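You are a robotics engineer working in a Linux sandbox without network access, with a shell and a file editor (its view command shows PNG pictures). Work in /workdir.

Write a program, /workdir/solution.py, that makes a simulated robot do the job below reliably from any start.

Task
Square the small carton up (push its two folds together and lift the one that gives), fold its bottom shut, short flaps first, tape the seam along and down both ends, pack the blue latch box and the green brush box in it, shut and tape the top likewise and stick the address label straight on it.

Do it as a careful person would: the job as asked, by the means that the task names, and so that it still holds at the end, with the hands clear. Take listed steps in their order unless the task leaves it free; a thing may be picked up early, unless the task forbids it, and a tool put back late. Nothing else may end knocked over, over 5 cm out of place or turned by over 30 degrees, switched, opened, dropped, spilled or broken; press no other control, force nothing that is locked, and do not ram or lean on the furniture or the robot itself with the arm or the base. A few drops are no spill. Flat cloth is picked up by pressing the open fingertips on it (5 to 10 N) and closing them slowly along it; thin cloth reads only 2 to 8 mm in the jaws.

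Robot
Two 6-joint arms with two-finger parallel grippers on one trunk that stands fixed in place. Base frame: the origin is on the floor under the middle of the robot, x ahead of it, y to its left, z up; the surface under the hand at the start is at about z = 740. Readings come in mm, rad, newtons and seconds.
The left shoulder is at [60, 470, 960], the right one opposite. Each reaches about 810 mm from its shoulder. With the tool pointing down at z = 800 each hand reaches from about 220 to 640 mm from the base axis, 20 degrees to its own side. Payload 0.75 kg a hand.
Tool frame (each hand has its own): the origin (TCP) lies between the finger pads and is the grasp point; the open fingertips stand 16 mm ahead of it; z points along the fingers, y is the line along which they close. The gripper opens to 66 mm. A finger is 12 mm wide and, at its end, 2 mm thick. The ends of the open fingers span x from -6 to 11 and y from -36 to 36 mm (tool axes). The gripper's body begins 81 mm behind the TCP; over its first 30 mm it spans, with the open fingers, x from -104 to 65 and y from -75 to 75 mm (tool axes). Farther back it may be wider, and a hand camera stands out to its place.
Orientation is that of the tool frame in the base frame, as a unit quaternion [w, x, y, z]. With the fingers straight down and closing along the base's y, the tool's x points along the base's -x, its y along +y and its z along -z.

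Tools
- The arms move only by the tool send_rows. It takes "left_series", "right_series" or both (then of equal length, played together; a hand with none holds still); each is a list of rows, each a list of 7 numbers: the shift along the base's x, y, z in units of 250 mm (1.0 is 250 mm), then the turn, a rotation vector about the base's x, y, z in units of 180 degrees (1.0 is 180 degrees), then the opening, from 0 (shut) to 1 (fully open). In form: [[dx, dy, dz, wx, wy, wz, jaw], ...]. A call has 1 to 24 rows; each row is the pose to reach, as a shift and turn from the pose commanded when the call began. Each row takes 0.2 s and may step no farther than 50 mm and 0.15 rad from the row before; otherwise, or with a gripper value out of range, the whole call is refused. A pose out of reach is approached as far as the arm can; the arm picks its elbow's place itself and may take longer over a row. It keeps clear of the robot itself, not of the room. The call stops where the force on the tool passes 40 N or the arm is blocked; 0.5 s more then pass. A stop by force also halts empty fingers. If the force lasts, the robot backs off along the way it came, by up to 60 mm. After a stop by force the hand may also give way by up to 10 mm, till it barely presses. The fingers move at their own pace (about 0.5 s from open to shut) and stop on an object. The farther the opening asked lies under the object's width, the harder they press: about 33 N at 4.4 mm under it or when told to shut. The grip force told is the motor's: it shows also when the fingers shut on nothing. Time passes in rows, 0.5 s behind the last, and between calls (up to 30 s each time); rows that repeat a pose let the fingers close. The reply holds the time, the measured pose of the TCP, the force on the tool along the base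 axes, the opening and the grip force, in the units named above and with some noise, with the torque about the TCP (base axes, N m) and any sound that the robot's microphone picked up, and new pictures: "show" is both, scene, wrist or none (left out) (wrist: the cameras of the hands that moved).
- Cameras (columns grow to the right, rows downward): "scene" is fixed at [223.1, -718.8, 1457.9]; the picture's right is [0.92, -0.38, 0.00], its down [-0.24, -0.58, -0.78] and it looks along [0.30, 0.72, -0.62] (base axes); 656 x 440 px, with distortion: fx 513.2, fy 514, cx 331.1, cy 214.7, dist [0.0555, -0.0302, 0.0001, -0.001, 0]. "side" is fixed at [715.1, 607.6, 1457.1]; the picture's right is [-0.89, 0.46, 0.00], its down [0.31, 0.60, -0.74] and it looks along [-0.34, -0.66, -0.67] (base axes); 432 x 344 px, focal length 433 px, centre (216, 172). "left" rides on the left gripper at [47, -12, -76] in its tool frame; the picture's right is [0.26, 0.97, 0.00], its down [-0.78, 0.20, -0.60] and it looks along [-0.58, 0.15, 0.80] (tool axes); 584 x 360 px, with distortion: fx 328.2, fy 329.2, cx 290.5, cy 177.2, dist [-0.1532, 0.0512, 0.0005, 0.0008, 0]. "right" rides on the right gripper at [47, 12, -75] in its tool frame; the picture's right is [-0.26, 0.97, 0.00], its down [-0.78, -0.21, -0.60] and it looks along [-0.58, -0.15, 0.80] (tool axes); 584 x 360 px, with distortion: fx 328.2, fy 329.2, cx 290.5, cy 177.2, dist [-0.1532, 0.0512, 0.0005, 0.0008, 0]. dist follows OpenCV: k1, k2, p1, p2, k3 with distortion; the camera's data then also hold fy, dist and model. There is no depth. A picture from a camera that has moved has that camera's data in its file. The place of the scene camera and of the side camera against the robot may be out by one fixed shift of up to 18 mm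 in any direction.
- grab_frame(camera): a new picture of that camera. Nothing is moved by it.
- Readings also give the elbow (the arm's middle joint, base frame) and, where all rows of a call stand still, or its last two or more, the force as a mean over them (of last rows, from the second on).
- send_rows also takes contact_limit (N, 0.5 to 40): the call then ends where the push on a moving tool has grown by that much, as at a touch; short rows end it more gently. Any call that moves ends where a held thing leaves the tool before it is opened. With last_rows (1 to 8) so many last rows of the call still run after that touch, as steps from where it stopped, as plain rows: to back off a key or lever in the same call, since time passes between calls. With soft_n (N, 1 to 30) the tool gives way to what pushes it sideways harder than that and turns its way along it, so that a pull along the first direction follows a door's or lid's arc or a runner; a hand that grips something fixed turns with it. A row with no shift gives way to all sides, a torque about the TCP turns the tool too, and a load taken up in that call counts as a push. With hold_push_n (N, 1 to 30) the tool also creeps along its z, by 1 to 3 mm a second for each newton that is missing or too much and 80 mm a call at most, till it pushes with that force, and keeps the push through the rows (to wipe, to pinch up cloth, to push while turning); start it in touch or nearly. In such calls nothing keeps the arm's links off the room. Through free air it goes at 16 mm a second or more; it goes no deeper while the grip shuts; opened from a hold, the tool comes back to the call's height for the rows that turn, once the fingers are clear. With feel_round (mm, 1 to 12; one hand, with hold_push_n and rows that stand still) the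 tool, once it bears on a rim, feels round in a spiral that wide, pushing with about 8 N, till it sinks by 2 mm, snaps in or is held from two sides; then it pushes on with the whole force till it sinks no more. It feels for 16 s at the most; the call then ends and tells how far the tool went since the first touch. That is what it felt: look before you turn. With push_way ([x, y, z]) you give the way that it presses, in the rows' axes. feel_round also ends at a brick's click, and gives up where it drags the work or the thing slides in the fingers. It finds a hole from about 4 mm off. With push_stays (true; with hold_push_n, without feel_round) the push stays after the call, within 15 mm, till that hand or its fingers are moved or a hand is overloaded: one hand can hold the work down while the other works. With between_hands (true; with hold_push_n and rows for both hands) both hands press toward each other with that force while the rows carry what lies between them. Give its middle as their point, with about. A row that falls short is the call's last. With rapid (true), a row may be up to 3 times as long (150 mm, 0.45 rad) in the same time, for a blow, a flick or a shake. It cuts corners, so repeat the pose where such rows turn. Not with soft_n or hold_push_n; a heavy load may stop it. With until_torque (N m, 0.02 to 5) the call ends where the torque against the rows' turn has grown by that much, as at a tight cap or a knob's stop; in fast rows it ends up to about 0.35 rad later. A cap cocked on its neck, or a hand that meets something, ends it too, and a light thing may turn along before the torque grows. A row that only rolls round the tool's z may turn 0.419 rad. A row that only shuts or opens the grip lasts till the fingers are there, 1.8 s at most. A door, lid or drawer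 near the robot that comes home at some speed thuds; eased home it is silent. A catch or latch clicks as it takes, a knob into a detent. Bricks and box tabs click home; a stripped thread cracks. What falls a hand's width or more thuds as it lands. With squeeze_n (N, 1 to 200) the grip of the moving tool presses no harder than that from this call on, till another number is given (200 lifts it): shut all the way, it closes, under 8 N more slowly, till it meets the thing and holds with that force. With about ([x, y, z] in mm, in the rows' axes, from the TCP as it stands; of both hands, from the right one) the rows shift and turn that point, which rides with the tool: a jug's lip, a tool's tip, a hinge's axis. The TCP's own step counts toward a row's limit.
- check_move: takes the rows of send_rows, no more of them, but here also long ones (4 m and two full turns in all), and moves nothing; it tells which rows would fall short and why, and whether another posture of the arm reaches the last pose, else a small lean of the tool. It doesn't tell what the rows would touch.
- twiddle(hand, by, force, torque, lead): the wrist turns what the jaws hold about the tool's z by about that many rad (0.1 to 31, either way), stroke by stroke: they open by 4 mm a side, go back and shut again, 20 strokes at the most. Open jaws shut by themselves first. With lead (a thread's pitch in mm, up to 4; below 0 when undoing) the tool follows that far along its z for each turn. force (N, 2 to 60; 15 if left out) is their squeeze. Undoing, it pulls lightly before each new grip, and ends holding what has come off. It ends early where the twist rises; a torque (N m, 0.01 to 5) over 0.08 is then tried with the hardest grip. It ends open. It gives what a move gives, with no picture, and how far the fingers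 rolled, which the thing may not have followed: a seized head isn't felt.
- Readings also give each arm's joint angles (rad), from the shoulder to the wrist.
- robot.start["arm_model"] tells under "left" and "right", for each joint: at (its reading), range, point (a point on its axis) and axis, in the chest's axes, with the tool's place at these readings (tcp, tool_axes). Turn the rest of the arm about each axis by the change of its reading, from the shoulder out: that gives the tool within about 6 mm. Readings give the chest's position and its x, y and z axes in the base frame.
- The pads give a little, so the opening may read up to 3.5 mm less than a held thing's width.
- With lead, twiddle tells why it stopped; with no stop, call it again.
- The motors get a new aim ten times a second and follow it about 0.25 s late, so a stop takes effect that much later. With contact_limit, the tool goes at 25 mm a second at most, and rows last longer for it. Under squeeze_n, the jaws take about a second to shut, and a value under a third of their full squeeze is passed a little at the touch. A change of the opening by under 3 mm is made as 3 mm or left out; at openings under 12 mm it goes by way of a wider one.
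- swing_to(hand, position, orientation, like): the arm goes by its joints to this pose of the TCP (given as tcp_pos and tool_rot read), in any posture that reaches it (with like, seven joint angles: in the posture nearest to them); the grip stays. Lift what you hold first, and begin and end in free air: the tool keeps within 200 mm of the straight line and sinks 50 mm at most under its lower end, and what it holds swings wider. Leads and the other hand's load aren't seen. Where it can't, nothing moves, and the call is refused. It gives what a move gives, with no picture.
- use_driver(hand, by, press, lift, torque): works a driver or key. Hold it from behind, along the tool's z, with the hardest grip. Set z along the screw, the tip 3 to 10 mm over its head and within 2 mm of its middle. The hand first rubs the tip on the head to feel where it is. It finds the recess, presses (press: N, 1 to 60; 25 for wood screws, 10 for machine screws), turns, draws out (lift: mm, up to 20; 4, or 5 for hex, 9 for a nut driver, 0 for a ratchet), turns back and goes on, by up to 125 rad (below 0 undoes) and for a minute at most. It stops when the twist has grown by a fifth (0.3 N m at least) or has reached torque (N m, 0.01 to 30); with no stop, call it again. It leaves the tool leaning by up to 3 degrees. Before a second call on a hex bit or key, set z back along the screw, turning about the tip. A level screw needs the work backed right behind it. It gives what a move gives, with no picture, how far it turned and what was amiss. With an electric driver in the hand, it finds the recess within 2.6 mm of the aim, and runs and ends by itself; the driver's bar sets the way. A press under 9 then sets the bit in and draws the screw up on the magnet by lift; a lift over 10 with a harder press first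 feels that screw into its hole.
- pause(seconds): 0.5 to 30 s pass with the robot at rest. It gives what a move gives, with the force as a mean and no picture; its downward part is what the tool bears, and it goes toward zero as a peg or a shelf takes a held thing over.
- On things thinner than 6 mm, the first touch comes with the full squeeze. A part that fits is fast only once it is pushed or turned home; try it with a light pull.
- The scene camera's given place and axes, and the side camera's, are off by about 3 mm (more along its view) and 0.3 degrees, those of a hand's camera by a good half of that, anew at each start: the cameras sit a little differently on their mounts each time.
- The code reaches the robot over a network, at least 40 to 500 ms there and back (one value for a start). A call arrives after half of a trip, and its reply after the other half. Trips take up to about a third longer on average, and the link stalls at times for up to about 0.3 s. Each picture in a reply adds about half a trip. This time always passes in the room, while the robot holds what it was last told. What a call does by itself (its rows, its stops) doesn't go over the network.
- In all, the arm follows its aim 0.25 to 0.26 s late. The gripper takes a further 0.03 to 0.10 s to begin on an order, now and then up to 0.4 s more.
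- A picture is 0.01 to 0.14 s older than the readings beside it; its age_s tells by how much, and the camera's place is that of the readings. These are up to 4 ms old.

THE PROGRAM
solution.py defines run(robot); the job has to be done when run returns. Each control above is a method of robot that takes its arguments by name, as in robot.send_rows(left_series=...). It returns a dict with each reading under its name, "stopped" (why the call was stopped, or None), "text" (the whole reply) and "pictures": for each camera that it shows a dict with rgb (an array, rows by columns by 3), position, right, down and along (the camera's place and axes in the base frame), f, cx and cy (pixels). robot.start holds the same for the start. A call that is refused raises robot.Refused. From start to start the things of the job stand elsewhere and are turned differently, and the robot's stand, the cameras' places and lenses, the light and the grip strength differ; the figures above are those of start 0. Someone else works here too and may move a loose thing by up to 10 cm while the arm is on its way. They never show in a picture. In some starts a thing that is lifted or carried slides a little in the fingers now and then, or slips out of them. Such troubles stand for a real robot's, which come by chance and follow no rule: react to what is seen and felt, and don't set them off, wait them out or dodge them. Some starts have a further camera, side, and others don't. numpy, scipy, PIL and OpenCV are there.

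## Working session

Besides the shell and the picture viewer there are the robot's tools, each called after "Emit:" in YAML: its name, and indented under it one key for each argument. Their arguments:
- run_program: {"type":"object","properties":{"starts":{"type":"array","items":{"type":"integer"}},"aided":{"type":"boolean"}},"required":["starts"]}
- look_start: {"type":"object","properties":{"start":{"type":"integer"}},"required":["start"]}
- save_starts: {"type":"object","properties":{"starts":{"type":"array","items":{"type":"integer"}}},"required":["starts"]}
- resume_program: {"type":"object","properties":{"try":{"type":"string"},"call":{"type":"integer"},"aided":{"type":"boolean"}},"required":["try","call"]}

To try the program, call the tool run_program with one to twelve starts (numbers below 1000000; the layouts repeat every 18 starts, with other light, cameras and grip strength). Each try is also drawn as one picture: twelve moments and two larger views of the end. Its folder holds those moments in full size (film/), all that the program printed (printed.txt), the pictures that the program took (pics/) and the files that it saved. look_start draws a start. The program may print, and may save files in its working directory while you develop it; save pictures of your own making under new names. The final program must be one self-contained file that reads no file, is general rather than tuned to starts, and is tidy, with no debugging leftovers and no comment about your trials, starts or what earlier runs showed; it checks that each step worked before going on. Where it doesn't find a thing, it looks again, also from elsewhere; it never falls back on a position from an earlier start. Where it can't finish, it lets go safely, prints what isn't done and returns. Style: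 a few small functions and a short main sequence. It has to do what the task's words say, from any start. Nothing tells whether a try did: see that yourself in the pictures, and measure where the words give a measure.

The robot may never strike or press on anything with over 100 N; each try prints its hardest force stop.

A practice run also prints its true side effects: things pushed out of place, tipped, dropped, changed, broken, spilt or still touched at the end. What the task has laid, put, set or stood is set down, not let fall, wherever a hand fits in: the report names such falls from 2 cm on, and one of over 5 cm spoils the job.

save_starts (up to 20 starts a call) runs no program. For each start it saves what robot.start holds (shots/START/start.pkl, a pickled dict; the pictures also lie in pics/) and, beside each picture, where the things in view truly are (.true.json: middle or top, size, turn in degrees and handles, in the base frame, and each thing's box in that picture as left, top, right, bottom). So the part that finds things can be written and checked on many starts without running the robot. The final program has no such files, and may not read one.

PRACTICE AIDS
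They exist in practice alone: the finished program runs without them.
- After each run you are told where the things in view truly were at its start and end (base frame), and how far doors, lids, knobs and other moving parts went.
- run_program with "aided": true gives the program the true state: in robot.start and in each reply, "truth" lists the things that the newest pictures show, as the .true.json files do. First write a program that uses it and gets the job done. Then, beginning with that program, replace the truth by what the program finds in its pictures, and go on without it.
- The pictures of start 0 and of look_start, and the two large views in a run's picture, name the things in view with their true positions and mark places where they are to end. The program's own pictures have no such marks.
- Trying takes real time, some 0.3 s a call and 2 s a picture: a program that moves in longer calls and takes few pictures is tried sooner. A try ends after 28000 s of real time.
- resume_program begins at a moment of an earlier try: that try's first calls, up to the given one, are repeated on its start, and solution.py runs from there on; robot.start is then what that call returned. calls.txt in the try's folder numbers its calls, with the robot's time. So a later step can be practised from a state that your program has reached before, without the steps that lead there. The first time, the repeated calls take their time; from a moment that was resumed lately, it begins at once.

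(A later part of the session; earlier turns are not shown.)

```bash
cd /workdir && cat src/a_motion.py
```

```text
"""Squares a flat carton up, shuts and tapes its bottom, packs it, shuts and tapes its top and labels it."""
import collections
import contextlib
import itertools
import math

import cv2
import numpy as np
from scipy.ndimage import map_coordinates
from scipy.optimize import least_squares
from scipy.spatial.transform import Rotation

# Lengths are in mm, forces in N; headings, leans and bends are in degrees, joint angles in rad.
X, Y, Z = np.eye(3)
TABLE = 740.
HANDS = ('left', 'right')
SIDE, OTHER = {'left': 1, 'right': -1}, {'left': 'right', 'right': 'left'}
SHOULDER = {'left': np.array([60., 470., 960.]), 'right': np.array([60., -470., 960.])}
UPPER, CRANK, FORE, HAND, TIP, SPAN = 300., 60., 300., 199.7, 16., 66.
LOW = np.array([-3.05, -1.81, 0.04, -3.05, -1.83, -3.05])
HIGH = np.array([3.05, 1.22, 3.10, 3.05, 2.19, 3.05])
LAG = np.radians([0.16, 0.47, 0.36, 0.13, 0.17, 0.2])         # friction: how far an unloaded joint trails its command
GIVE = np.radians([0.3, 0.26, 0.17, 0.7, 0.5, 3.3]) / 1000    # softness of the joints, per N mm


class Failed(Exception):
    """A step did not work."""


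class Lost(Failed):
    """A thing has slipped out of a hand."""


def check(holds, trouble):
    if not holds:
        raise Failed(trouble)


# ---------------------------------------------------------------- geometry

def vec(*v):
    return np.array(v, float)


def unit(v):
    return np.asarray(v, float) / np.linalg.norm(v)


def flat(heading):
    return vec(math.cos(math.radians(heading)), math.sin(math.radians(heading)), 0)


def bearing(v):
    return math.degrees(math.atan2(v[1], v[0]))


def nearest(heading, wanted, period=180):
    """The equivalent of a heading that lies nearest to the wanted one."""
    return (heading - wanted + period / 2) % period - period / 2 + wanted


def turn(w):
    return cv2.Rodrigues(np.asarray(w, float))[0]


def rot(axis, degrees):
    return turn(unit(axis) * math.radians(degrees))


def rotvec(R):
    return Rotation.from_matrix(R).as_rotvec()


def ry(a):
    return np.array([[math.cos(a), 0, math.sin(a)], [0, 1, 0], [-math.sin(a), 0, math.cos(a)]])


def rz(a):
    return np.array([[math.cos(a), -math.sin(a), 0], [math.sin(a), math.cos(a), 0], [0, 0, 1]])


def frame(z, y):
    """Axes with z along z and y as near to y as can be."""
    z = unit(z)
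    y = unit(y - z * np.dot(y, z))
    return np.column_stack([np.cross(y, z), y, z])


def tilt(heading, lean, roll=0):
    """The tool pointing down, its fingers leaned toward a heading, rolled about itself."""
    return rz(math.radians(heading)) @ ry(math.radians(180 - lean)) @ rz(math.radians(roll))


def tip(point, R, local=TIP * Z):
    """The tool pose that puts the fingertips, or another point of the tool, at a point."""
    return point - R @ local, R


def moved(pose, by):
    return pose[0] + by, pose[1]


def swung(pose, point, R):
    return point + R @ (pose[0] - point), R @ pose[1]


def leaning(toward, lean, y):
    """The tool pointing down with its body leaned toward a direction, closing along y."""
    c, s, _ = flat(lean)
    return frame(-c * Z - s * toward, y)


def blend(a, b, t):
    return a[0] + t * (b[0] - a[0]), turn(t * rotvec(b[1] @ a[1].T)) @ a[1]


def steps(a, b, mm, rad):
    longest = max(np.linalg.norm(b[0] - a[0]) / mm, np.linalg.norm(rotvec(b[1] @ a[1].T)) / rad)
    return max(1, math.ceil(longest - 1e-6))


def grid(*ranges):
    return np.array(list(itertools.product(*ranges)), float)


class Thing:
    """An upright block: its middle, the heading of its length, and half its length, width and height."""

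    def __init__(self, centre, heading, half=(0, 0, 0), kind=None, angles=()):
        self.centre, self.heading, self.half, self.kind, self.angles = vec(*centre), heading, vec(*half), kind, vec(*angles)
        self.along, self.across = flat(heading), flat(heading - 90)
        self.axes = np.array([self.along, self.across, Z])
        self.place = vec(*centre[:2], heading)

    def to(self, place):
        """The same thing at another x, y and heading."""
        return Thing((*place[:2], self.centre[2]), place[2], self.half, self.kind, self.angles)

    def at(self, along, across=0., up=0.):
        return self.centre + vec(along, across, up) @ self.axes

    def local(self, points):
        return (points - self.centre) @ self.axes.T

    def block(self, centre, half):
        return Thing(self.at(*centre), self.heading, half)

    def points(self, n=2):
        return self.centre + grid(*(np.linspace(-h, h, k) for h, k in zip(self.half, (n, n, 2)))) @ self.axes

    def distance(self, points):
        out = np.abs(self.local(points)) - self.half
        return (np.linalg.norm(np.maximum(out, 0), axis=-1) + np.minimum(out.max(axis=-1), 0)).min()


PLINTH = Thing((-130, 0, 730), 0, (300, 700, 100))
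BODY = np.vstack([grid((-25, 25), range(-75, 76, 25), (-81, -111)), grid((-104, -78, -52), (-25, 25), (-81, -125)),
                  grid((40, 65), (-32, 0, 32), (-66, -105)), grid((-32, 32), (-32, 32), (-150, -190, -230))])


def hull(pose, gap):
    """Points on the outside of a hand."""
    fingers = [(x, side * (gap / 2 + 2 + 26 * t), TIP - 97 * t)
               for t in (0, .2, .4, .7) for x in (-6 - 19 * t, 11 + 19 * t) for side in (1, -1)]
    return pose[0] + np.vstack([fingers, BODY]) @ pose[1].T


# ---------------------------------------------------------------- the arms

def forward(hand, q):
    s = -SIDE[hand]
    waist = rz(s * q[0])
    fore = waist @ ry(q[1] + q[2])
    R = fore @ rz(s * q[3]) @ ry(q[4]) @ rz(s * q[5])
    return SHOULDER[hand] + waist @ ry(q[1]) @ vec(CRANK, 0, UPPER) + FORE * fore[:, 2] + HAND * R[:, 2], R


def inverse(hand, pose, near=None):
    """Joint angles for a pose, nearest to near or else in the usual posture; beyond reach the arm is stretched."""
    (p, R), s = pose, -SIDE[hand]
    w = p - HAND * R[:, 2] - SHOULDER[hand]
    upper, crank = math.hypot(UPPER, CRANK), math.atan2(CRANK, UPPER)
    d = np.clip(np.linalg.norm(w), 100, upper + FORE - 1)
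    bend = math.acos((d * d - upper ** 2 - FORE ** 2) / (2 * upper * FORE))
    lift = math.atan2(math.hypot(w[0], w[1]), w[2]) - math.atan2(FORE * math.sin(bend), upper + FORE * math.cos(bend))
    q = [s * math.atan2(w[1], w[0]), lift - crank, bend + crank]
    M = (rz(s * q[0]) @ ry(q[1] + q[2])).T @ R
    options = [vec(*q, s * math.atan2(k * M[1, 2], k * M[0, 2]), k * math.acos(np.clip(M[2, 2], -1, 1)),
                   s * math.atan2(k * M[2, 1], -k * M[2, 0])) for k in (1, -1)]
    if near is None:
        return options[0]
    return min((o + 2 * math.pi * np.round((near - o) / (2 * math.pi)) for o in options), key=lambda o: np.abs(o - near).sum())


def ease(hand, pose):
    """How far, in about mm, a pose lies from the end of the arm's reach, its joints' limits and a straight wrist."""
    q = inverse(hand, pose)
    reach = np.linalg.norm(pose[0] - HAND * pose[1][:, 2] - SHOULDER[hand])
    return min(603 - reach, reach - 185, 150 * (q - LOW).min(), 150 * (HIGH - q).min(), 150 * (q[4] - 0.25))


def droop(hand, q):
    """How far the arm's weight turns its joints from where they are told to be."""
    p, R = forward(hand, q)
    return np.radians([0, 0.0027 * math.hypot(*(p - 100 * R[:, 2] - SHOULDER[hand])[:2]), 0.22, 0, 0, 0])


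def give(hand, q, force, local):
    """How far the joints must be told past their angles for a point of the tool to exert a force."""
    if not force.any():
        return np.zeros(6)
    places = [p + R @ local for p, R in (forward(hand, q + d) for d in np.vstack([np.zeros(6), 1e-5 * np.eye(6)]))]
    return GIVE * ((np.array(places[1:]) - places[0]) @ force) / 1e-5


def paced(stops, pace):
    """Joint angles from the first stop through the others, in steps no longer than the pace."""
    return np.vstack([np.linspace(a, b, max(2, math.ceil(np.abs(b - a).max() / pace) + 1))[1:] for a, b in zip(stops, stops[1:])])


def axes_of(picture):
    return np.column_stack([picture[k] for k in ('right', 'down', 'along')])


class Arm:
    """One arm: what it reads (q), how far that is off (offset), where it is to be (aim) and what it was told."""

    def __init__(self, hand, start):
        self.hand, self.offset, self.jaw = hand, np.zeros(6), 1.
        self.drop()
        self.read(start)
        self.settle()
        (p, R), picture = self.reading, start['pictures'][hand]
        self.told = self.told[0], frame(-Z, R[:, 1])
        self.lens, self.askew = (R.T @ (picture['position'] - p), R.T @ axes_of(picture)), np.zeros(6)

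    def read(self, reply):
        w, x, y, z = reply[self.hand + '_tool_rot']
        self.reading = vec(*reply[self.hand + '_tcp_pos']), Rotation.from_quat([x, y, z, w]).as_matrix()
        self.q = inverse(self.hand, self.reading, np.delete(reply[self.hand + '_joint angles'], 2))
        self.gap, self.force = reply[self.hand + '_finger_gap'], vec(*reply[self.hand + '_contact_force'])
        self.torque = 1000 * vec(*reply[self.hand + '_wrist_torque'])

    def drop(self):
        """The hand is empty: it pushes with its fingertips and has no load to bear or to keep clear of things."""
        self.holds, self.origin, self.load = None, None, np.zeros((0, 3))
        self.point, self.weight, self.mass = TIP * Z, 0., np.zeros(3)

    def settle(self):
        """After a stop, the robot counts from where the arm is."""
        self.told = forward(self.hand, self.q - droop(self.hand, self.q))
        self.aim, self.sag, self.push = self.q + self.offset, np.zeros(6), np.zeros(3)

    @property
    def pose(self):
        return forward(self.hand, self.q + self.offset)

    @property
    def goal(self):
        return forward(self.hand, self.aim)

    @property
    def miss(self):
        return self.pose[0] - self.goal[0]

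    def where(self, local=TIP * Z):
        p, R = self.pose
        return p + R @ local

    def commands(self, joints, push):
        """Poses to command for a run of true joint angles, leading each joint by its friction and its load."""
        poses, play, last = [], np.zeros(6), self.aim
        for q, force in zip(joints, np.linspace(self.push, push, len(joints) + 1)[1:]):
            play, last = np.clip(play + (q - last) / math.radians(0.15), -1, 1), q
            rest = q - self.offset + self.sag - droop(self.hand, q)
            rest += give(self.hand, q, force, self.point) + give(self.hand, q, self.weight * Z, self.mass)
            poses.append(forward(self.hand, rest + (LAG + 0.55 * droop(self.hand, q)) * play))
        self.push = push
        return poses + 2 * poses[-1:] + [forward(self.hand, rest)]


class Body:
    """Both arms, moved by true poses among the things on the table."""

    def __init__(self, robot):
        self.robot, self.heard = robot, ''
        self.arm = {h: Arm(h, robot.start) for h in HANDS}
        self.left, self.right = self.arm['left'], self.arm['right']
        self.things, self.found, self.fallen = {'plinth': PLINTH}, {}, {}

    def take(self, reply):
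        self.heard += reply['text'].partition('heard')[2].partition('\n')[0]
        for arm in self.arm.values():
            arm.read(reply)
        return reply['stopped']

    def wait(self, seconds):
        self.take(self.robot.pause(seconds=seconds))

    def grip(self, hand, jaw, **squeeze):
        self.arm[hand].jaw = jaw
        if self.take(self.robot.send_rows(**{hand + '_series': [[0] * 6 + [jaw]] * 4}, **squeeze)):
            self.arm[hand].settle()
        return self.arm[hand].gap

    def take_up(self, hand, name):
        """A thing passes from among the obstacles into a hand."""
        arm = self.arm[hand]
        arm.holds, arm.origin = name, arm.goal
        arm.load = (self.things.pop(name).points(3) - arm.origin[0]) @ arm.origin[1]

    def lose(self, arm):
        """Notes where a thing that has slipped out belongs, and where to look for it."""
        name, thing = arm.holds, self.found[arm.holds]
        self.fallen.setdefault(name, thing)
        self.found[name] = thing.to((*arm.where(arm.point)[:2], thing.heading))
        arm.drop()
        raise Lost(f'the {name} has slipped out of the {arm.hand} hand')

    def release(self, hand, jaw):
        self.arm[hand].drop()
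        self.grip(hand, jaw)

    def send(self, joints, jaws, push):
        """Runs the arms through lists of joint angles, one a row. False if the robot stopped them."""
        arms = [self.arm[h] for h in joints]
        poses = {a: [a.told] + a.commands(joints[a.hand], push[a.hand]) for a in arms}
        rows = {a: [] for a in arms}
        for i in range(1, len(poses[arms[0]])):
            n = max(steps(p[i - 1], p[i], 48, 0.145) for p in poses.values())
            for a in arms:
                rows[a] += [blend(poses[a][i - 1], poses[a][i], k / n) for k in range(1, n + 1)]
        count = len(rows[arms[0]])
        opening = {a: np.interp(range(count), [-1, count - 4], [a.jaw, jaws[a.hand]]) for a in arms}
        for chunk in np.array_split(np.arange(count), math.ceil(count / 24)):
            series = {a.hand + '_series': [[*(rows[a][i][0] - a.told[0]) / 250, *rotvec(rows[a][i][1] @ a.told[1].T) / math.pi,
                                            opening[a][i]] for i in chunk] for a in arms}
            stopped = self.take(self.robot.send_rows(**{k: np.array(v).tolist() for k, v in series.items()}))
            for a in arms:
                a.told, a.jaw = rows[a][chunk[-1]], float(opening[a][chunk[-1]])
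                if stopped:
                    a.settle()
            for a in arms:
                if a.holds and f'({a.hand} hand): the held thing left' in (stopped or ''):
                    self.lose(a)
            if stopped:
                return False
        for a in arms:
            a.aim = joints[a.hand][-1]
        return True

    def play(self, joints, jaws=None, push=None):
        """As send, but no joint goes too fast, and after a stop the arms go on more slowly."""
        jaws = {h: self.arm[h].jaw for h in joints} | (jaws or {})
        push = {h: self.arm[h].push for h in joints} | (push or {})
        path = np.hstack([np.array(q) for q in joints.values()])
        for pace in (0.12, 0.04, 0.02):
            here = np.hstack([self.arm[h].aim for h in joints])
            path = paced([here, *path], pace)
            if self.send(dict(zip(joints, np.hsplit(path, len(joints)))), jaws, push):
                return
            here = np.hstack([self.arm[h].aim for h in joints])
            path = path[np.abs(path - here).sum(axis=1).argmin():]
        raise Failed('an arm is blocked')

    def move(self, ways, speed=30, jaws=None, push=None):
        """Takes each hand straight from pose to pose of its list, both in step; speed is in mm a row."""
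        ways = {h: [self.arm[h].goal] + (w if isinstance(w, list) else [w]) for h, w in ways.items()}
        joints = {h: [self.arm[h].aim] for h in ways}
        for i in range(1, min(map(len, ways.values()))):
            n = max(steps(w[i - 1], w[i], speed, min(0.12, speed / 120)) for w in ways.values())
            for h, w in ways.items():
                for k in range(1, n + 1):
                    joints[h].append(np.clip(inverse(h, blend(w[i - 1], w[i], k / n), joints[h][-1]), LOW, HIGH))
        self.play({h: q[1:] for h, q in joints.items()}, jaws, push)

    def shift(self, by, speed=20, jaws=None, push=None):
        self.move({h: moved(self.arm[h].goal, d) for h, d in by.items()}, speed, jaws, push)

    def clearance(self, points, ignore=()):
        return min(thing.distance(points) for name, thing in self.things.items() if name not in ignore)

    def room(self, hand, pose, gap=SPAN, ignore=()):
        """The least margin, in mm, of a hand at a pose: to its arm's limits, to the table and to the things."""
        points = hull(pose, gap)
        return min(ease(hand, pose), points[16:, 2].min() - TABLE + 10, self.clearance(points, ignore))

    def route(self, hand, pose):
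        """Joint angles from where the arm is to a pose, going over the things as low as is safe."""
        def points(q):
            p, R = forward(hand, q)
            return np.vstack([hull((p, R), SPAN), p + self.arm[hand].load @ R.T])

        def lifted(q, level):
            return inverse(hand, moved(forward(hand, q), max(0, level - points(q)[:, 2].min()) * Z), q)

        def margin(path):
            return min(min(self.clearance(p), p[:, 2].min() - TABLE) for p in map(points, path))

        ends, paths = [self.arm[hand].aim, np.clip(inverse(hand, pose), LOW, HIGH)], []
        for level in (0, 850, 900, 950, 1000, 1040, 1080):
            stops = [ends[0], lifted(ends[0], level), lifted(ends[1], level), ends[1]]
            paths.append(paced(stops[:1] + stops, 0.06 if len(self.arm[hand].load) else 0.11))
            if margin(paths[-1]) > min(25, margin(ends) - 2):
                return paths[-1]
        return max(paths, key=margin)

    def travel(self, goals, jaws=None):
        """Takes hands through free air to poses, by their joints."""
        for hand in goals:
            self.arm[hand].sag *= 0.5
        for _ in range(3):
            paths = {h: self.route(h, pose) for h, pose in goals.items()}
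            times = np.linspace(0, 1, max(map(len, paths.values())))[1:]
            joints = {h: np.column_stack([np.interp(times, np.linspace(0, 1, len(p)), q) for q in p.T]) for h, p in paths.items()}
            self.play(joints, jaws, {h: np.zeros(3) for h in goals})
            astray = [self.arm[h] for h in goals if np.abs(self.arm[h].q + self.arm[h].offset - self.arm[h].aim).max() > 0.12]
            if not astray:
                return
            for arm in astray:
                arm.settle()
        raise Failed('an arm does not get where it is sent')

    def trim(self, *hands):
        """In free air: brings the hands onto their goals; what a second attempt leaves is learned as sag."""
        for gain in (0, 0.6, 0.6):
            off = [self.arm[h] for h in hands if np.linalg.norm(self.arm[h].miss) > 2]
            if not off:
                return
            aims = {arm.hand: arm.aim[None] for arm in off}
            for arm in off:
                arm.sag = np.clip(arm.sag + gain * (arm.aim - arm.q - arm.offset), -0.03, 0.03)
                arm.aim = arm.q + arm.offset
            self.play(aims)

    def home(self, *hands):
        self.travel({h: tip(vec(310, 370 * SIDE[h], 1000), tilt(-25 * SIDE[h], 10)) for h in hands}, {h: 1 for h in hands})
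```

```bash
cd /workdir && cat src/b_sight.py src/c_look.py
```

```text
# ---------------------------------------------------------------- the things' shapes

LONG, WIDE, FLAP, BOARD = 220., 150., 76., 3.5
HINGE = (50.7, 46.7)                     # of the long and of the short flaps, from the carton's middle
ON_FLAPS, ON_BOTTOM = TABLE + 126.3, TABLE + 52.3    # height of the middle of a standing carton
CUBE = grid((0, 1), (0, 1), (0, 1))
EDGES = np.array([(a, a | bit) for a in range(8) for bit in (1, 2, 4) if not a & bit])


def slab(corner, *sides):
    return corner + CUBE @ np.array(sides)


def cuboid(x, y, z):
    return slab(vec(x[0], y[0], z[0]), (x[1] - x[0]) * X, (y[1] - y[0]) * Y, (z[1] - z[0]) * Z)


def panels(corner_angle, bends, under):
    """Walls and flaps round the carton's middle, long and short in turn; the upper flaps have bends of their own."""
    side = WIDE * flat(corner_angle)
    corners = [-LONG / 2 * X - side / 2, LONG / 2 * X - side / 2, LONG / 2 * X + side / 2, -LONG / 2 * X + side / 2]
    for i, (a, b) in enumerate(zip(corners, corners[1:] + corners[:1])):
        along, half = unit(b - a), HINGE[i % 2]
        out = np.cross(along, Z)
        yield slab(a - half * Z, b - a, 2 * half * Z, BOARD * out)
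        for up, bend in ((Z, bends[i]), (-Z, under)):
            c, s, _ = flat(bend)
            yield slab(a + 3 * along + half * up, b - a - 6 * along, FLAP * (c * up - s * out), BOARD * (c * out + s * up))


def lying(corner_angle):
    """The carton on its front wall, round the middle of that wall; its length points to the fold that rises."""
    solids = np.array(list(panels(corner_angle, (0, 0, 0, 0), 0))) + WIDE / 2 * flat(corner_angle)
    return solids[..., [0, 2, 1]] + (TABLE + BOARD) * Z


def standing(level):
    def shape(corner_angle=90, *bends):
        return np.array(list(panels(corner_angle, bends or (0, 0, 0, 0), 0 if level == ON_FLAPS else 90))) + level * Z
    return shape


def plain(length, width, low, high):
    return lambda: cuboid((-length / 2, length / 2), (-width / 2, width / 2), (low, high))[None]


def tape_gun():
    """Handle and roll, round the roller; the length points from the handle to the roller."""
    roll = [cuboid((-53, 53), (-10.5, 10.5), (745, 793)) @ rot(Z, a) + vec(-104, 59, 0) for a in np.arange(8) * 22.5]
    return np.array(roll + [cuboid((-295, -172), (23, 43), (754, 784))])


def leaflet():
    return slab(vec(-210, -96, TABLE), 420 * X, vec(0, 135, 265), Y)[None]


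def placed(solids, x, y, heading):
    return solids @ rz(math.radians(heading)).T + vec(x, y, 0)


def made(kind, place, angles=()):
    """A thing of a kind at an x, y and heading; the angles are the further numbers of its shape."""
    return Thing((*place[:2], kind.level), place[2], np.ptp(kind.shape(*angles), axis=(0, 1)) / 2, kind, angles)


def solids_of(thing):
    return placed(thing.kind.shape(*thing.angles), *thing.place)


def bounds(thing):
    solids = thing.kind.shape(*thing.angles)
    return Thing(placed(solids.min(axis=(0, 1)) + thing.half, *thing.place), thing.heading, thing.half)


CARTON = 'carton'
FLAP_STATES = [(90, long, right, long, left) for long, right, left in
               ((0, 0, 0), (-40, 0, 0), (-40, 92, 0), (-40, 0, 92), (-40, 92, 92), (52, 92, 92), (90, 90, 90))]
Kind = collections.namedtuple('Kind', 'name colours shape level distance states', defaults=[()])
BLUE = Kind('blue box', 'blue/table tan', plain(95, 50, TABLE, TABLE + 40), TABLE + 20, 240)
GREEN = Kind('green box', 'green/table tan', plain(85, 45, TABLE, TABLE + 32), TABLE + 16, 240)
LABEL = Kind('label', 'white/table grey tan', plain(114, 76, 814.6, 815), 815, 240)
STUCK = Kind('stuck label', 'white/tan orange', plain(114, 76, ON_BOTTOM + 52.4, ON_BOTTOM + 52.8), ON_BOTTOM + 52.6, 300)
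GUN = Kind('tape gun', 'yellow orange/table', tape_gun, TABLE + 29, 340)
LEAFLET = Kind('leaflet', 'white/table grey', leaflet, TABLE, 450)
LYING = Kind(CARTON, 'tan/table', lying, TABLE + BOARD, 430, [(2,), (30,), (60,), (90,), (120,)])
INVERTED = Kind(CARTON, 'tan orange/table grey', standing(ON_FLAPS), ON_FLAPS, 400, FLAP_STATES)
UPRIGHT = Kind(CARTON, 'tan orange/table grey', standing(ON_BOTTOM), ON_BOTTOM, 400, FLAP_STATES)


# ---------------------------------------------------------------- pictures

COLOURS = {'table': (-0.27, 0.13), 'grey': (-0.08, -0.03), 'tan': (0.11, -0.25), 'blue': (-0.62, 0.48),
           'green': (-0.65, -0.33), 'yellow': (0.16, -0.95), 'orange': (0.33, -0.7)}    # log(R/G), log(B/G)
SIZE, FOCAL = (680, 420), 328.
FINGER = np.vstack([grid((-6, 11), (0, 2), [TIP]), grid((-36, 30), (0, 30), [-72])])


class View:
    """A picture of a hand's camera, undistorted and sorted by colour."""

    def __init__(self, arm, picture):
        R = axes_of(picture) @ arm.lens[1].T
        self.arm, self.askew = arm, np.zeros(6)
        self.q = inverse(arm.hand, (picture['position'] - R @ arm.lens[0], R), arm.q)
        self.aim()
        own = np.array([[picture['f'], 0, picture['cx']], [0, picture['fy'], picture['cy']], [0, 0, 1]])
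        new = np.array([[FOCAL, 0, SIZE[0] / 2], [0, FOCAL, SIZE[1] / 2], [0, 0, 1]])
        maps = cv2.initUndistortRectifyMap(own, vec(*picture['dist']), None, new, SIZE, cv2.CV_32FC1)
        smooth = cv2.GaussianBlur(np.float32(picture['rgb']) + 8, (0, 0), 0.8)
        rgb = cv2.remap(smooth, *maps, cv2.INTER_LINEAR, borderValue=(np.nan,) * 3)
        p, R = forward(arm.hand, self.q + arm.offset)
        fingers = self.draw([p + (FINGER + arm.gap / 2 * Y) * (1, side, 1) @ R.T for side in (1, -1)])
        self.free = np.isfinite(rgb[..., 0]) & (cv2.dilate(fingers, np.ones((11, 11))) == 0)
        self.rgb = np.nan_to_num(rgb, nan=8)
        tint = np.log(self.rgb[..., ::2] / self.rgb[..., 1:2])
        table = self.free & (np.linalg.norm(tint - COLOURS['table'], axis=2) < 0.15) & (self.rgb[..., 1] > 55)
        self.bright = self.rgb[..., 1] / np.percentile(self.rgb[table if table.sum() > 5000 else self.free][:, 1], 70)
        if table.sum() > 5000:
            tint -= np.median(tint[table], axis=0) - COLOURS['table']
        kind = np.argmin([np.linalg.norm(tint - c, axis=2) for c in COLOURS.values()], axis=0)
        kind[(self.bright > 0.7) & (tint[..., 1] > 0.29)] = list(COLOURS).index('blue')    # a sheen makes it paler
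        self.shows = {name: self.free & (kind == i) for i, name in enumerate(COLOURS)}
        self.shows['white'] = self.shows['grey'] & (self.bright > 0.85)
        self.shows['grey'] &= ~self.shows['white'] & (self.rgb[..., 1] > 24)
        for name in ('blue', 'green'):
            self.fill(name)

    def fill(self, colour):
        """Gives the stickers and print on a box the colour of the box."""
        mask = np.zeros(SIZE[::-1], np.uint8)
        for contour in cv2.findContours(np.uint8(self.shows[colour]), cv2.RETR_EXTERNAL, cv2.CHAIN_APPROX_SIMPLE)[0]:
            if cv2.contourArea(contour) > 100:
                cv2.fillConvexPoly(mask, cv2.convexHull(contour), 1)
        for name in ('table', 'grey', 'white', 'tan'):
            self.shows[name] &= mask == 0
        self.shows[colour] |= self.free & (mask > 0)

    def aim(self):
        """Works out where the camera truly was."""
        p, R = forward(self.arm.hand, self.q + self.arm.offset)
        askew = self.arm.askew + self.askew
        self.place, self.axes = p + R @ (self.arm.lens[0] + askew[:3]), R @ self.arm.lens[1] @ turn(askew[3:])

    def project(self, points):
        local = (points - self.place) @ self.axes
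        return FOCAL * local[..., :2] / np.maximum(local[..., 2:], 10) + np.divide(SIZE, 2)

    def draw(self, solids):
        mask = np.zeros(SIZE[::-1], np.uint8)
        for corners in self.project(np.array(solids)):
            cv2.fillConvexPoly(mask, cv2.convexHull(np.int32(np.round(corners * 8))), 1, shift=3)
        return mask

    def evidence(self, colours):
        """For colours given as 'own/background': 1 where the picture shows the former, -1 for the latter, else 0."""
        own, background = (sum(self.shows[c] for c in part.split()) for part in colours.split('/'))
        return np.float32(own - background)

    def edges(self, solids, evidence, reach):
        """Points of the solids' outline (as corners and weights), its normals and where the picture shows it."""
        corners = solids.reshape(-1, 3)
        ends = (8 * np.arange(len(solids))[:, None, None] + EDGES).reshape(-1, 2)
        counts = (np.linalg.norm(corners[ends[:, 0]] - corners[ends[:, 1]], axis=1) / 7).astype(int)
        share = np.concatenate([(np.arange(n) + 0.5) / n for n in counts if n])[:, None]
        ends = np.repeat(ends, counts, axis=0)
        a, b = corners[ends[:, 0]], corners[ends[:, 1]]
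        pixels = self.project(a + share * (b - a))
        normals = (self.project(a + (share + 0.01) * (b - a)) - pixels)[:, ::-1] * (1, -1)
        normals /= np.linalg.norm(normals, axis=1, keepdims=True) + 1e-9
        mask = self.draw(solids)
        normals *= (sample(mask, pixels - 1.8 * normals) - sample(mask, pixels + 1.8 * normals))[:, None]
        on = np.flatnonzero(normals.any(axis=1))
        run = np.arange(-reach - 5, reach + 5.1, 0.5)
        total = np.cumsum(sample(evidence, pixels[on, None] + run[:, None] * normals[on, None], 1), axis=1)
        step = (2 * total[:, 10:-10] - total[:, :-20] - total[:, 20:]) / 10
        best = (step - 0.2 * np.abs(run[10:-10]) / reach).argmax(axis=1) if len(on) else on
        found = step[np.arange(len(on)), best] > 1.4
        on, out = on[found], run[10 + best[found], None] + 0.25
        return ends[on], share[on], normals[on], pixels[on] + out * normals[on]

    def misfit(self, solids, edges):
        ends, share, normals, seen = edges
        a, b = solids.reshape(-1, 3)[ends.T]
        return ((self.project(a + share * (b - a)) - seen) * normals).sum(axis=1)


def sample(image, pixels, order=0):
    return map_coordinates(image, [pixels[..., 1], pixels[..., 0]], order=order, output=np.float32)


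def fit(views, colours, shape, guess, spread, reaches=(25, 12, 6)):
    """The numbers, near the guess, with which shape lies on the edges in the pictures."""
    evidence, x = [view.evidence(colours) for view in views], np.zeros(len(guess))
    for reach in reaches:
        solids = shape(guess + x * spread)
        edges = [view.edges(solids, e, reach) for view, e in zip(views, evidence)]

        def residuals(x):
            solids = shape(guess + x * spread)
            r = np.concatenate([view.misfit(solids, e) for view, e in zip(views, edges)]) / (reach / 4)
            return np.r_[np.sign(r) * np.sqrt(np.log1p(r * r)) * 0.7, x]

        x = least_squares(residuals, x, max_nfev=8).x
    shape(guess + x * spread)
    return guess + x * spread


def hunt(views, colours, solids, xs, ys, headings):
    """The place on a grid at which the solids' points fall on their colours and those round them do not."""
    middles = solids.mean(axis=1, keepdims=True)
    inner = (0.55 * solids[:, None] + 0.35 * solids[:, :, None] + 0.1 * middles[:, None]).reshape(-1, 3)
    inner = inner[np.random.default_rng(0).permutation(len(inner))[:120]]
    low, high = solids.min(axis=(0, 1)), solids.max(axis=(0, 1))
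    rim = np.array([low + (high - low) * (a, b, 1) + (2 * a - 1, 2 * b - 1, 0) * vec(20, 20, 0)
                    for a, b in grid(*[np.linspace(0, 1, 5)] * 2) if a in (0, 1) or b in (0, 1)])
    places, scores = grid(xs, ys, [0])[:, None], np.zeros((len(headings), len(xs) * len(ys)))
    for view in views:
        evidence = view.evidence(colours)
        for score, heading in zip(scores, headings):
            inside, outside = (sample(evidence, view.project(places + placed(p, 0, 0, heading))) for p in (inner, rim))
            score += inside.mean(axis=1) - np.maximum(outside, 0).mean(axis=1)
    h, i = np.unravel_index(scores.argmax(), scores.shape)
    return vec(*places[i, 0, :2], headings[h])


def agreement(views, colours, solids):
    """How well the pictures show the solids (1 at best), and how many mm of their outline they confirm."""
    inside, confirmed = [], 0
    for view in views:
        evidence = view.evidence(colours)
        inside.append(evidence[view.draw(solids) > 0])
        confirmed += 7 * (np.abs(view.misfit(solids, view.edges(solids, evidence, 4))) < 2.5).sum()
    inside = np.concatenate(inside)
    return inside.sum() / (np.abs(inside).sum() + 200), confirmed


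def table_edges(views):
    """Where the table begins in front of the robot, and where it ends on the left: a sharp step with no table beyond."""
    def edge(run, points):
        votes, voters = 0, 20
        for view in views:
            images = np.log(view.rgb[..., 1]), 1. * view.free, 1. * (view.shows['table'] & (view.bright > 0.5))
            shade, free, table = (sample(image, view.project(points)).reshape(len(run), -1) for image in images)
            step = np.abs(shade[:-4] - shade[2:-2]) > 0.15
            votes = votes + (step * table[:-4] * free[2:-2] - 0.25 * table[4:]).sum(axis=1)
            voters = voters + free[2:-2].sum(axis=1)
        return run[1 + (votes / voters).argmax()]

    xs, ys = np.arange(400, 150, -4), np.arange(100, 600, 4)
    front = edge(xs, grid(xs, range(-300, 200, 10), [TABLE]))
    return front, edge(ys, grid(ys, range(front + 20, 640, 10), [TABLE])[:, [1, 0, 2]])
# ---------------------------------------------------------------- finding things

def look_poses(b, hand, target, distance, leans, sides):
    """Free poses from which a hand's camera has the target above and between the fingers."""
    lens, axes = b.arm[hand].lens
    sight = frame(axes @ vec(0, -0.15, 1), axes[:, 1])
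    for lean, side, roll in grid(leans, sides, range(0, 360, 30)):
        ray = tilt(bearing(target - SHOULDER[hand]) + side, lean, roll)
        pose = tip(target - distance * ray[:, 2], ray @ sight.T, lens)
        if b.room(hand, pose) > 25 and inverse(hand, pose)[2] < 2.45:
            yield pose


def snap(b, hand):
    return View(b.arm[hand], b.robot.grab_frame(camera=hand)['pictures'][hand])


def look(b, hands, target, distance, lean=0, side=0):
    """Pictures of a place; a hand that cannot look as steeply as asked looks more aslant."""
    goals = {}
    for hand, more in itertools.product(hands, (0, 15, 30, 45)):
        if hand not in goals:
            poses = list(look_poses(b, hand, target, distance + more, [lean + more], [side, side - 30, side + 30]))
            if poses:
                goals[hand] = min(poses, key=lambda p: np.abs(inverse(hand, p) - b.arm[hand].aim) @ (3, 3, 3, 1, 1, 0.7))
    if goals:
        b.travel(goals, {h: 1 for h in goals})
    return [snap(b, h) for h in goals]


def note(b, thing):
    """Enters a thing as found, and among the obstacles."""
    b.found[thing.kind.name] = thing
    if thing.kind is LEAFLET:
        b.things.update({f'leaflet {i}': thing.block((0, -22 * i, 44 + 88 * i), (210, 97 - 22 * i, 44)) for i in range(3)})
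    elif thing.kind is LABEL:
        b.things.update(label=bounds(thing), feeder=thing.block((26, 0, -38), (60, 61, 38)))
    else:
        b.things[thing.kind.name] = bounds(thing)
    return thing


def match(views, guess):
    """The thing as the pictures show it near a guess, and whether they bear it out."""
    kind, n = guess.kind, len(guess.angles)
    x = fit(views, kind.colours, lambda x: placed(kind.shape(*x[3:]), *x[:3]),
            np.r_[guess.place, guess.angles], vec(15, 15, 8, 8, 15, 15, 15, 15)[:3 + n])
    thing = made(kind, x[:3], x[3:])
    inside, outline = agreement(views, kind.colours, solids_of(thing))
    return thing, inside > (0.85 if kind.name == CARTON else 0.65) and outline > (500 if kind.name == CARTON else 130)


def recognise(views, guess):
    """As match, but a thing that is not as it was thought to be is sought round that place, in all its states."""
    kind, (thing, seen) = guess.kind, match(views, guess)
    if seen:
        return thing, seen
    near, turns = np.arange(-150, 151, 10), np.arange(-1, 1, 1 / 12) * (45 if kind.name == CARTON else 180 if kind is GUN else 90)
    ranges = list(map(np.add, guess.place, (near, near, turns)))
    finds = [match(views, made(kind, hunt(views, kind.colours, kind.shape(*angles), *ranges), angles))
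             for angles in kind.states or [guess.angles]]
    return max(finds, key=lambda find: find[1] * agreement(views, kind.colours, solids_of(find[0]))[1])


def locate(b, hands, guess):
    """Looks for a thing near a guess, from elsewhere too if need be."""
    target = vec(*bounds(note(b, guess)).centre[:2], guess.centre[2])
    for farther, lean, side in ((0, 0, 0), (80, 15, 40), (140, 15, -40)):
        views = look(b, hands, target, guess.kind.distance + farther, lean + 30 * (len(hands) - 1), side)
        thing, seen = recognise(views, guess) if views else (guess, False)
        if seen:
            return note(b, thing)
    raise Failed(f'the {guess.kind.name} is not to be seen as it should be')


def approach(b, hand, thing, hover, jaw=1):
    """Brings a hand to its pose over a thing and makes sure that the thing still lies there; if not, it follows."""
    for _ in range(4):
        b.travel({hand: hover(thing)}, {hand: jaw})
        b.trim(hand)
        views = [snap(b, hand)]
        shown, seen = match(views, thing)
        if seen and np.abs(shown.place - thing.place).max() < 6:
            return note(b, shown)
        if not seen and agreement(views, thing.kind.colours, solids_of(thing))[0] > 0.9:
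            return thing
        shown, seen = recognise(views, thing)
        b.shift({hand: 60 * Z})
        thing = locate(b, [hand], shown if seen else thing)
    raise Failed(f'the {thing.kind.name} does not stay where it is seen')


def calibration_views(b, hand, carton):
    """Pictures of the flat carton from postures as unlike as can be."""
    spots = ((75, 0, 400), (75 - 150 * SIDE[hand], 90, 260), (75 - 150 * SIDE[hand], -90, 280))
    poses = [p for a, c, far in spots for p in look_poses(b, hand, carton.at(a, c), far, (0, 20, 35), (-60, 0, 60))]
    if len(poses) < 20:
        poses += look_poses(b, hand, carton.at(*spots[1][:2]), 420, (40, 50), (-60, 0, 60))
    check(poses, 'the carton lies too far off')
    joints = np.array([inverse(hand, p) for p in poses]) * (2, 2, 2, 1, 1.5, 0.7)
    picks, views = [np.linalg.norm(joints - joints.mean(axis=0), axis=1).argmin()], []
    while len(picks) < 7:
        picks.append(np.linalg.norm(joints[:, None] - joints[picks], axis=2).min(axis=1).argmax())
    while picks:
        picks.sort(key=lambda i: -np.abs(inverse(hand, poses[i]) - b.arm[hand].aim).max())
        b.travel({hand: poses[picks.pop()]})
        views.append(snap(b, hand))
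    b.home(hand)
    return views


def calibrate(b, views, guess):
    """Finds the flat carton together with how far each joint's reading and each camera's mount are off."""
    solids, arms = lying(2), list(b.arm.values())

    def shape(x):
        for arm, (offset, askew) in zip(arms, x[3:].reshape(2, 2, 6)):
            arm.aim, arm.offset, arm.askew = arm.aim + offset - arm.offset, offset, askew
        for view in views:
            view.aim()
        return placed(solids, *x[:3])

    errors = np.r_[np.radians([1, 0.6, 0.6, 2.5, 2.5, 2.5]), [1.2] * 3, np.radians([0.17] * 3)]
    x = fit(views, LYING.colours, shape, np.r_[guess, np.zeros(24)], np.r_[40, 40, 10, errors, errors], (50, 30, 15, 8, 5))
    shown = [agreement([view], LYING.colours, shape(x)) for view in views]
    good = [view.arm.hand for view, (inside, outline) in zip(views, shown) if inside > 0.95 and outline > 250]
    check(min(map(good.count, HANDS)) >= 5 and len(good) >= 0.85 * sum(outline > 250 for _, outline in shown),
          'the flat carton is not to be seen clearly')
    return made(LYING, x, [2])


def sweep(b):
    """Pictures of the whole table, each time from a little elsewhere."""
    views, lean = [], 10 * (b.tries % 3)
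    for hand, spots in (('right', ((480, -560), (420, -220))), ('left', ((450, 200), (300, 230), (380, -20)))):
        for spot in spots:
            views += look(b, [hand], vec(*spot, TABLE), 450, lean)
        b.home(hand)
    return views


def survey(b):
    """Calibrates the arms on the flat carton and finds everything on the table."""
    b.things.update(near=Thing((450, 0, 778), 0, (250, 900, 38)), far=Thing((900, 0, 870), 0, (270, 900, 140)))
    b.home(*HANDS)
    views = sweep(b)
    place = hunt(views, LYING.colours, lying(2), np.arange(220, 640, 15), np.arange(-380, 130, 15), np.arange(-139, -40, 7))
    for hand in HANDS:
        views += calibration_views(b, hand, made(LYING, place, [2]))
    note(b, calibrate(b, views, place))
    b.front, b.edge = table_edges(views)
    for kind, *ranges in ((BLUE, (200, 720), (-250, 480), (0, 180)), (GREEN, (200, 720), (-250, 480), (0, 180)),
                          (LABEL, (350, 740), (-180, 400), (-60, 61)), (GUN, (420, 880), (-880, -340), (-40, 61)),
                          (LEAFLET, (640, 960), (-520, 100), (-120, -59))):
        thing, seen = match(views, made(kind, hunt(views, kind.colours, kind.shape(), *(np.arange(*r, 12) for r in ranges))))
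        note(b, thing if seen or kind is LEAFLET else locate(b, ['right' if kind is GUN else 'left'], thing))
    del b.things['near'], b.things['far']
```

```bash
cd /workdir && cat src/d_plan.py
```

```text
# ---------------------------------------------------------------- the hands' poses at the work
# A standing carton points its length to the left hand's end; the left hand also has the side that lies across.

FOLD_FINGER, TOP_FINGER = vec(2.5, -33, TIP), vec(2.5, 33, TIP)
TOP = HINGE[0] + BOARD                                   # the shut flaps' face, from the carton's middle
GRIP = vec(-193, 31, -11), rot(Y, -52) @ frame(-Z, -Y)   # the hand on the hanging tape gun, in the gun's axes
GUN_MASS, GUN_WEIGHT, GUN_FLEX = vec(-115, 48, 0), 4.5, math.radians(4.2) / 1000
GUN_HULL = np.array([(*(centre + radius * flat(a)[:2]), side) for side in (-29, 29) for a in range(0, 360, 45)
                     for centre, radius in (((-104, 59), 57), ((-5, 5), 22), ((-283, 33), 14))])
SPLAY = 69                                               # how far the long flaps are bent outward
LEAN = 12                                                # of the hand that packs a box
SEATS = {BLUE: 35, GREEN: -35}                           # across the carton; the short flaps swing past the boxes' ends


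def stop_pose(carton, out=0., up=0.):
    """The left fingertips on the table, against the flat carton's left fold."""
    return tip(carton.at(-LONG / 2 - 2 - out, 0, up - BOARD), tilt(carton.heading, 40, -90))


def fold_pose(carton, angle, out=0., up=0., lean=15):
    """A right finger in the groove of the fold that rises."""
    c, s, _ = flat(angle)
    return tip(carton.at(LONG / 2 + WIDE * c + out, 0, WIDE * s + up), tilt(carton.heading + 180, lean, 90), FOLD_FINGER)


def bend_pose(carton, angle, along, up=0.):
    """The other finger on the wall that has become the top, with the first one lifted out of the groove."""
    return tip(carton.at(along, 0, WIDE * flat(angle)[1] + BOARD + up), tilt(carton.heading + 180, -3, 90), TOP_FINGER)


def pinch_pose(carton, out=0., pitch=0.):
    """The right hand on the upper bottom flap of the lying carton; pitched, it keeps its body off the plinth."""
    c, s, _ = flat(carton.angles[0])
    return carton.at(WIDE * c, 58 + out, WIDE * s + BOARD / 2 + pitch), rot(-carton.along, pitch) @ frame(-carton.across, -Z)


def hang_pose(carton, up=0.):
    """The same grip on the standing carton."""
    return carton.at(0, -(WIDE + BOARD) / 2, 58 + up), frame(-Z, carton.across)


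def carry_pose(carton, up=0.):
    return tip(carton.at(0, -(WIDE + BOARD) / 2, HINGE[0] + 30 + up), frame(-Z, -carton.across))


def splay_pose(carton, hand, bend, up=0.):
    """Pinching a long flap that is bent outward."""
    s = SIDE[hand]
    pose = tip(carton.at(35 * s, s * (WIDE + BOARD) / 2, HINGE[0] + 44 + up), leaning(s * carton.along, 22, carton.across))
    return swung(pose, carton.at(0, s * WIDE / 2, HINGE[0]), rot(s * carton.along, bend))


def hold_pose(carton, up=0., skew=0.):
    """The left hand on its short flap, whose wall may stand askew."""
    pose = tip(carton.at(LONG / 2 + 3, 0, HINGE[1] + 42 + up), leaning(carton.along, 5 + up / 5, -carton.along))
    return swung(pose, carton.at(LONG / 2), rot(Z, skew))


def crease_pose(carton, hand, inside, up, gap=SPAN):
    """Astride an end wall, the inner fingertip so far inside it and over the short flap's hinge."""
    out = SIDE[hand] * carton.along
    return tip(carton.at(SIDE[hand] * (LONG / 2 - inside), 0, HINGE[1] + up), leaning(out, 8, -out), vec(2.5, gap / 2, TIP))


def push_pose(carton, hand, bend, radius=55.):
    """Shut fingertips on the outside of a long flap."""
    s = SIDE[hand]
    point = carton.at(0, s * WIDE / 2, HINGE[0]) + rot(-s * carton.along, bend) @ (radius * Z + 5 * s * carton.across)
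    return tip(point, tilt(carton.heading + 45 + 90 * s, 45, 180))


def roof_pose(carton, up=0.):
    """The left hand astride the seam, holding both long flaps down."""
    return tip(carton.at(10, 0, TOP + up), tilt(carton.heading + 180, 40, 180))


def side_pose(carton, up=0., out=0.):
    """The left hand holding the carton down beside the seam."""
    return tip(carton.at(10, 60 + out, TOP + up), tilt(carton.heading + 120, 42))


def rest_pose(gun, up=0., ahead=0.):
    """The right hand on the handle of the lying tape gun."""
    return gun.at(ahead - 190, -31, up - 2), leaning(-gun.along, 10, gun.across)


def tape_pose(carton, along, up, pitch, force=np.zeros(3)):
    """The gun's roller in line with the seam, its handle at a pitch; the grip gives under the force and the weight."""
    axes = np.column_stack([-carton.along, Z, -carton.across]) @ rz(-math.radians(pitch))
    torque = np.cross(-axes @ GRIP[0], force) + np.cross(axes @ (GUN_MASS - GRIP[0]), GUN_WEIGHT * Z)
    return carton.at(along, 0, TOP + up) + axes @ GRIP[0], turn(GUN_FLEX * (torque @ axes[:, 2]) * axes[:, 2]) @ axes @ GRIP[1]


def clamp_pose(carton, hand, level, roll, lean, out=0., yaw=0.):
    """Open jaws astride one of two opposite upright edges, rolled about the diagonal between them."""
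    s, bisector = SIDE[hand], unit(carton.along + carton.across)
    corner = carton.at(LONG / 2 + BOARD, WIDE / 2 + BOARD) - carton.centre
    middle = vec(*carton.centre[:2], level)
    pose = tip(middle + s * (corner + (out - 33) * bisector), leaning(s * bisector, 90 - lean, s * np.cross(Z, bisector)))
    return swung(pose, middle, rot(Z, yaw) @ rot(corner, -roll))


def box_pose(box, lean=LEAN, up=0., cant=0.):
    """The left hand on a box, its body leaned along the box; cant tips both across, about the box's lower edge."""
    pose = tip(box.at(0, 0, 18 - box.half[2]), leaning(box.along, lean, box.across))
    return moved(swung(pose, box.at(0, np.sign(cant) * box.half[1], -box.half[2]), rot(box.along, cant)), up * Z)


def seat(carton, kind):
    """A box in its place in the carton, and the cant that keeps the hand off the wall."""
    box = Thing(carton.at(0, SEATS[kind], kind.level + 7 - carton.centre[2]), carton.heading, made(kind, (0, 0, 0)).half, kind)
    return box, -12 * np.sign(SEATS[kind])


def label_pose(point, heading, pitch):
    """Pinching the label's end, with a finger above it and one below."""
    return tip(point, leaning(-flat(heading), 90 - pitch, Z))


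def peel_pose(label, pitch, along, up):
    return label_pose(label.at(along + 17 - label.half[0], 0, up), label.heading, pitch)


def lay_pose(carton, hand, along, up):
    s = SIDE[hand]
    return label_pose(carton.at(s * along, 35 * s, TOP + up), carton.heading + 90 + 90 * s, 22)


def dab_pose(carton, hand, along, up=0.):
    """The other hand's fingertips on the label that a hand lays."""
    s = SIDE[hand]
    return tip(carton.at(s * along, 35 * s, TOP + up), tilt(carton.heading + (-60 if s > 0 else 150), 30))


# ---------------------------------------------------------------- where to work

def best(options, margins, enough):
    """The first option with margins of at least enough, or else the one whose least margin is largest."""
    choice, top = None, -np.inf
    for option in options:
        least = enough
        for margin in margins(option):
            least = min(least, margin)
            if least <= top:
                break
        else:
            choice, top = option, least
            if top >= enough:
                break
    return choice, top


def around(thing, offsets):
    """A thing at places round its own, the nearest first."""
    return (thing.to(thing.place + d) for d in sorted(offsets, key=lambda d: np.linalg.norm(d * (1, 1, 2))))


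def bent(carton, *angles):
    return made(carton.kind, carton.place, angles)


def squaring_poses(carton):
    squared = Thing(carton.centre, carton.heading, angles=[90])
    yield from (('left', stop_pose(carton, out, up), 0) for out, up in ((-15, 0), (15, 0), (20, 90)))
    yield from (('right', fold_pose(carton, angle, 12), SPAN) for angle in (2, 45, 90))
    yield 'right', bend_pose(carton, 135, -40), SPAN
    yield from (('right', pinch_pose(squared, *p), SPAN) for p in ((0, 0), (100, 12)))


def splaying_poses(carton):
    return ((hand, splay_pose(carton, hand, *p), 0) for hand in HANDS for p in ((0, 52), (SPLAY, 0)))


def closing_poses(carton):
    for hand in HANDS:
        yield from ((hand, crease_pose(carton, hand, *p), SPAN) for p in ((-22, 95), (46, 0), (36, -38)))
        yield from ((hand, push_pose(carton, hand, *p), 0) for p in ((-68, 95), (0, 55), (100, 50)))
    yield from (('left', pose, SPAN) for pose in (roof_pose(carton), roof_pose(carton, 85), side_pose(carton), hold_pose(carton, 60)))
    yield from (('right', tape_pose(carton, *p), 22) for p in ((-150, -55, 110), (-95, 16, 98), (138, 10, 33), (160, -50, 58)))


def turning_poses(carton):
    for hand in HANDS:
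        yield from ((hand, clamp_pose(carton, hand, *p), SPAN)
                    for p in ((844, 0, 30, 45), (955, 0, 10), (955, 90, 0), (955, 180, -10), (816, 180, -35, 50, -10)))


def packing_poses(carton):
    for kind in SEATS:
        box, cant = seat(carton, kind)
        yield from (('left', box_pose(box, LEAN, up, cant), SPAN) for up in (0, 185))
    yield from splaying_poses(carton)


def labelling_poses(carton, hand):
    yield from ((hand, lay_pose(carton, hand, *p), 10) for p in ((25, 65), (39, 7), (150, 60)))
    yield from ((OTHER[hand], dab_pose(carton, hand, along), 0) for along in (-40, 48))


def working_poses(carton, hand):
    return itertools.chain(closing_poses(carton), closing_poses(upright(carton)), turning_poses(carton),
                           splaying_poses(carton), labelling_poses(upright(carton), hand))


def upright(carton):
    return Thing((*carton.centre[:2], ON_BOTTOM), carton.heading, carton.half, UPRIGHT, carton.angles)


def footprint(carton):
    """Points round where a standing carton is worked on and turned."""
    return np.array([vec(*carton.centre[:2], z) + 140 * flat(a) for a in range(0, 360, 10) for z in (760, 810)])


def swept(carton):
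    """Points of a lying carton, flat and bent over."""
    places = grid(range(-215, 261, 25), range(-127, 128, 23))
    return np.array([carton.at(a, c, max(0, -0.85 * (a + LONG / 2))) for a, c in places])


LOOSE = (CARTON, BLUE.name, GREEN.name)


def plan_work(b):
    """Where the carton is best shut and taped, and where packed."""
    def margins(carton, poses, inset):
        yield carton.centre[0] - b.front - inset
        yield b.clearance(footprint(carton), LOOSE)
        yield from (b.room(hand, pose, gap, LOOSE + (GUN.name,)) for hand, pose, gap in poses)
        p, R = tape_pose(carton, -165, -60, 110)
        yield b.clearance(p + (GUN_HULL - GRIP[0]) @ GRIP[1] @ R.T, LOOSE + (GUN.name,))

    hand, _ = plan_label(b, b.found[LABEL.name])
    offsets = grid(range(-90, 91, 10), range(-120, 121, 10), range(-14, 15, 7))
    work, _ = best(around(made(INVERTED, (370, -65, 137), [90]), offsets), lambda c: margins(c, working_poses(c, hand), 80), 10)
    packing, _ = best(around(upright(work), offsets[offsets[:, 2] == 0]), lambda c: margins(c, packing_poses(c), 70), 20)
    return work, packing


def squaring_margins(b, carton):
    yield carton.at(75)[0] - b.front - 60
    yield from (b.room(hand, pose, gap, LOOSE) for hand, pose, gap in squaring_poses(carton))
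    yield b.clearance(swept(carton), LOOSE) - 5


def plan_squaring(b, carton):
    """The nearest place at which both hands can square the carton up, and the least margin there."""
    offsets = grid(range(-240, 141, 12), range(-120, 241, 12), range(-35, 36, 7))
    return best(around(carton, offsets), lambda place: squaring_margins(b, place), 16)


def plan_grip(b, box):
    """The box headed to the end toward which the hand leans, and how far it leans."""
    options = [(box.to(box.place + (0, 0, flip)), lean) for lean in (LEAN, 0, -12, 24, -24, 36, -36, 45) for flip in (0, 180)]
    return best(options, lambda o: (b.room('left', box_pose(*o, up), SPAN, [box.kind.name]) for up in (0, 60)), 8)[0]


def traffic_of(b):
    """Points, low over the table, that the hands and the carton have yet to pass."""
    poses, points = [*working_poses(b.work, 'left'), *packing_poses(b.packing)], [footprint(b.work), footprint(b.packing)]
    carton = b.found[CARTON]
    if carton.kind is LYING:
        squaring, _ = plan_squaring(b, carton)
        poses += squaring_poses(squaring)
        points += [swept(squaring), bounds(carton).points(12)]
    points = np.vstack(points + [hull(pose, gap) for _, pose, gap in poses])
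    return points[points[:, 2] < 830]


def parking_margins(b, spot, lean, traffic):
    """What is there now counts for more than what may pass later."""
    corners, own = spot.points(5), [CARTON, spot.kind.name]
    yield min(corners[:, 0].min() - b.front, b.edge - corners[:, 1].max()) + 12
    yield 4 * (b.clearance(corners, own) - 8)
    yield 8 + spot.distance(traffic) / 2
    opened = bounds(bent(b.packing, 90, -45, 0, -45, 0))
    for pose in (box_pose(spot, *p) for p in ((LEAN, 0), (LEAN, 120), (lean, 0))):
        yield min(4 * (b.room('left', pose, SPAN, own) - 8), opened.distance(hull(pose, SPAN)))


def plan_parking(b, box, lean):
    """The nearest place for a box that is out of the way and from which it can be packed."""
    spots = grid(range(b.front + 25, 640, 15), range(-40, b.edge - 20, 15), range(0, 360, 30)) - box.place
    spots[:, 2] = nearest(spots[:, 2], 0, 360)
    traffic = traffic_of(b)
    return best(around(box, spots), lambda spot: parking_margins(b, spot, lean, traffic), 20)[0]


def plan_label(b, label):
    """The hand that takes the label, and its pitch."""
    options = [(hand, pitch) for hand in HANDS for pitch in (55, 62, 48)]
    return best(options, lambda o: (b.room(o[0], peel_pose(label, o[1], *p), 46, [LABEL.name, 'feeder']) for p in ((0, 0), (20, 130))), 8)[0]
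```

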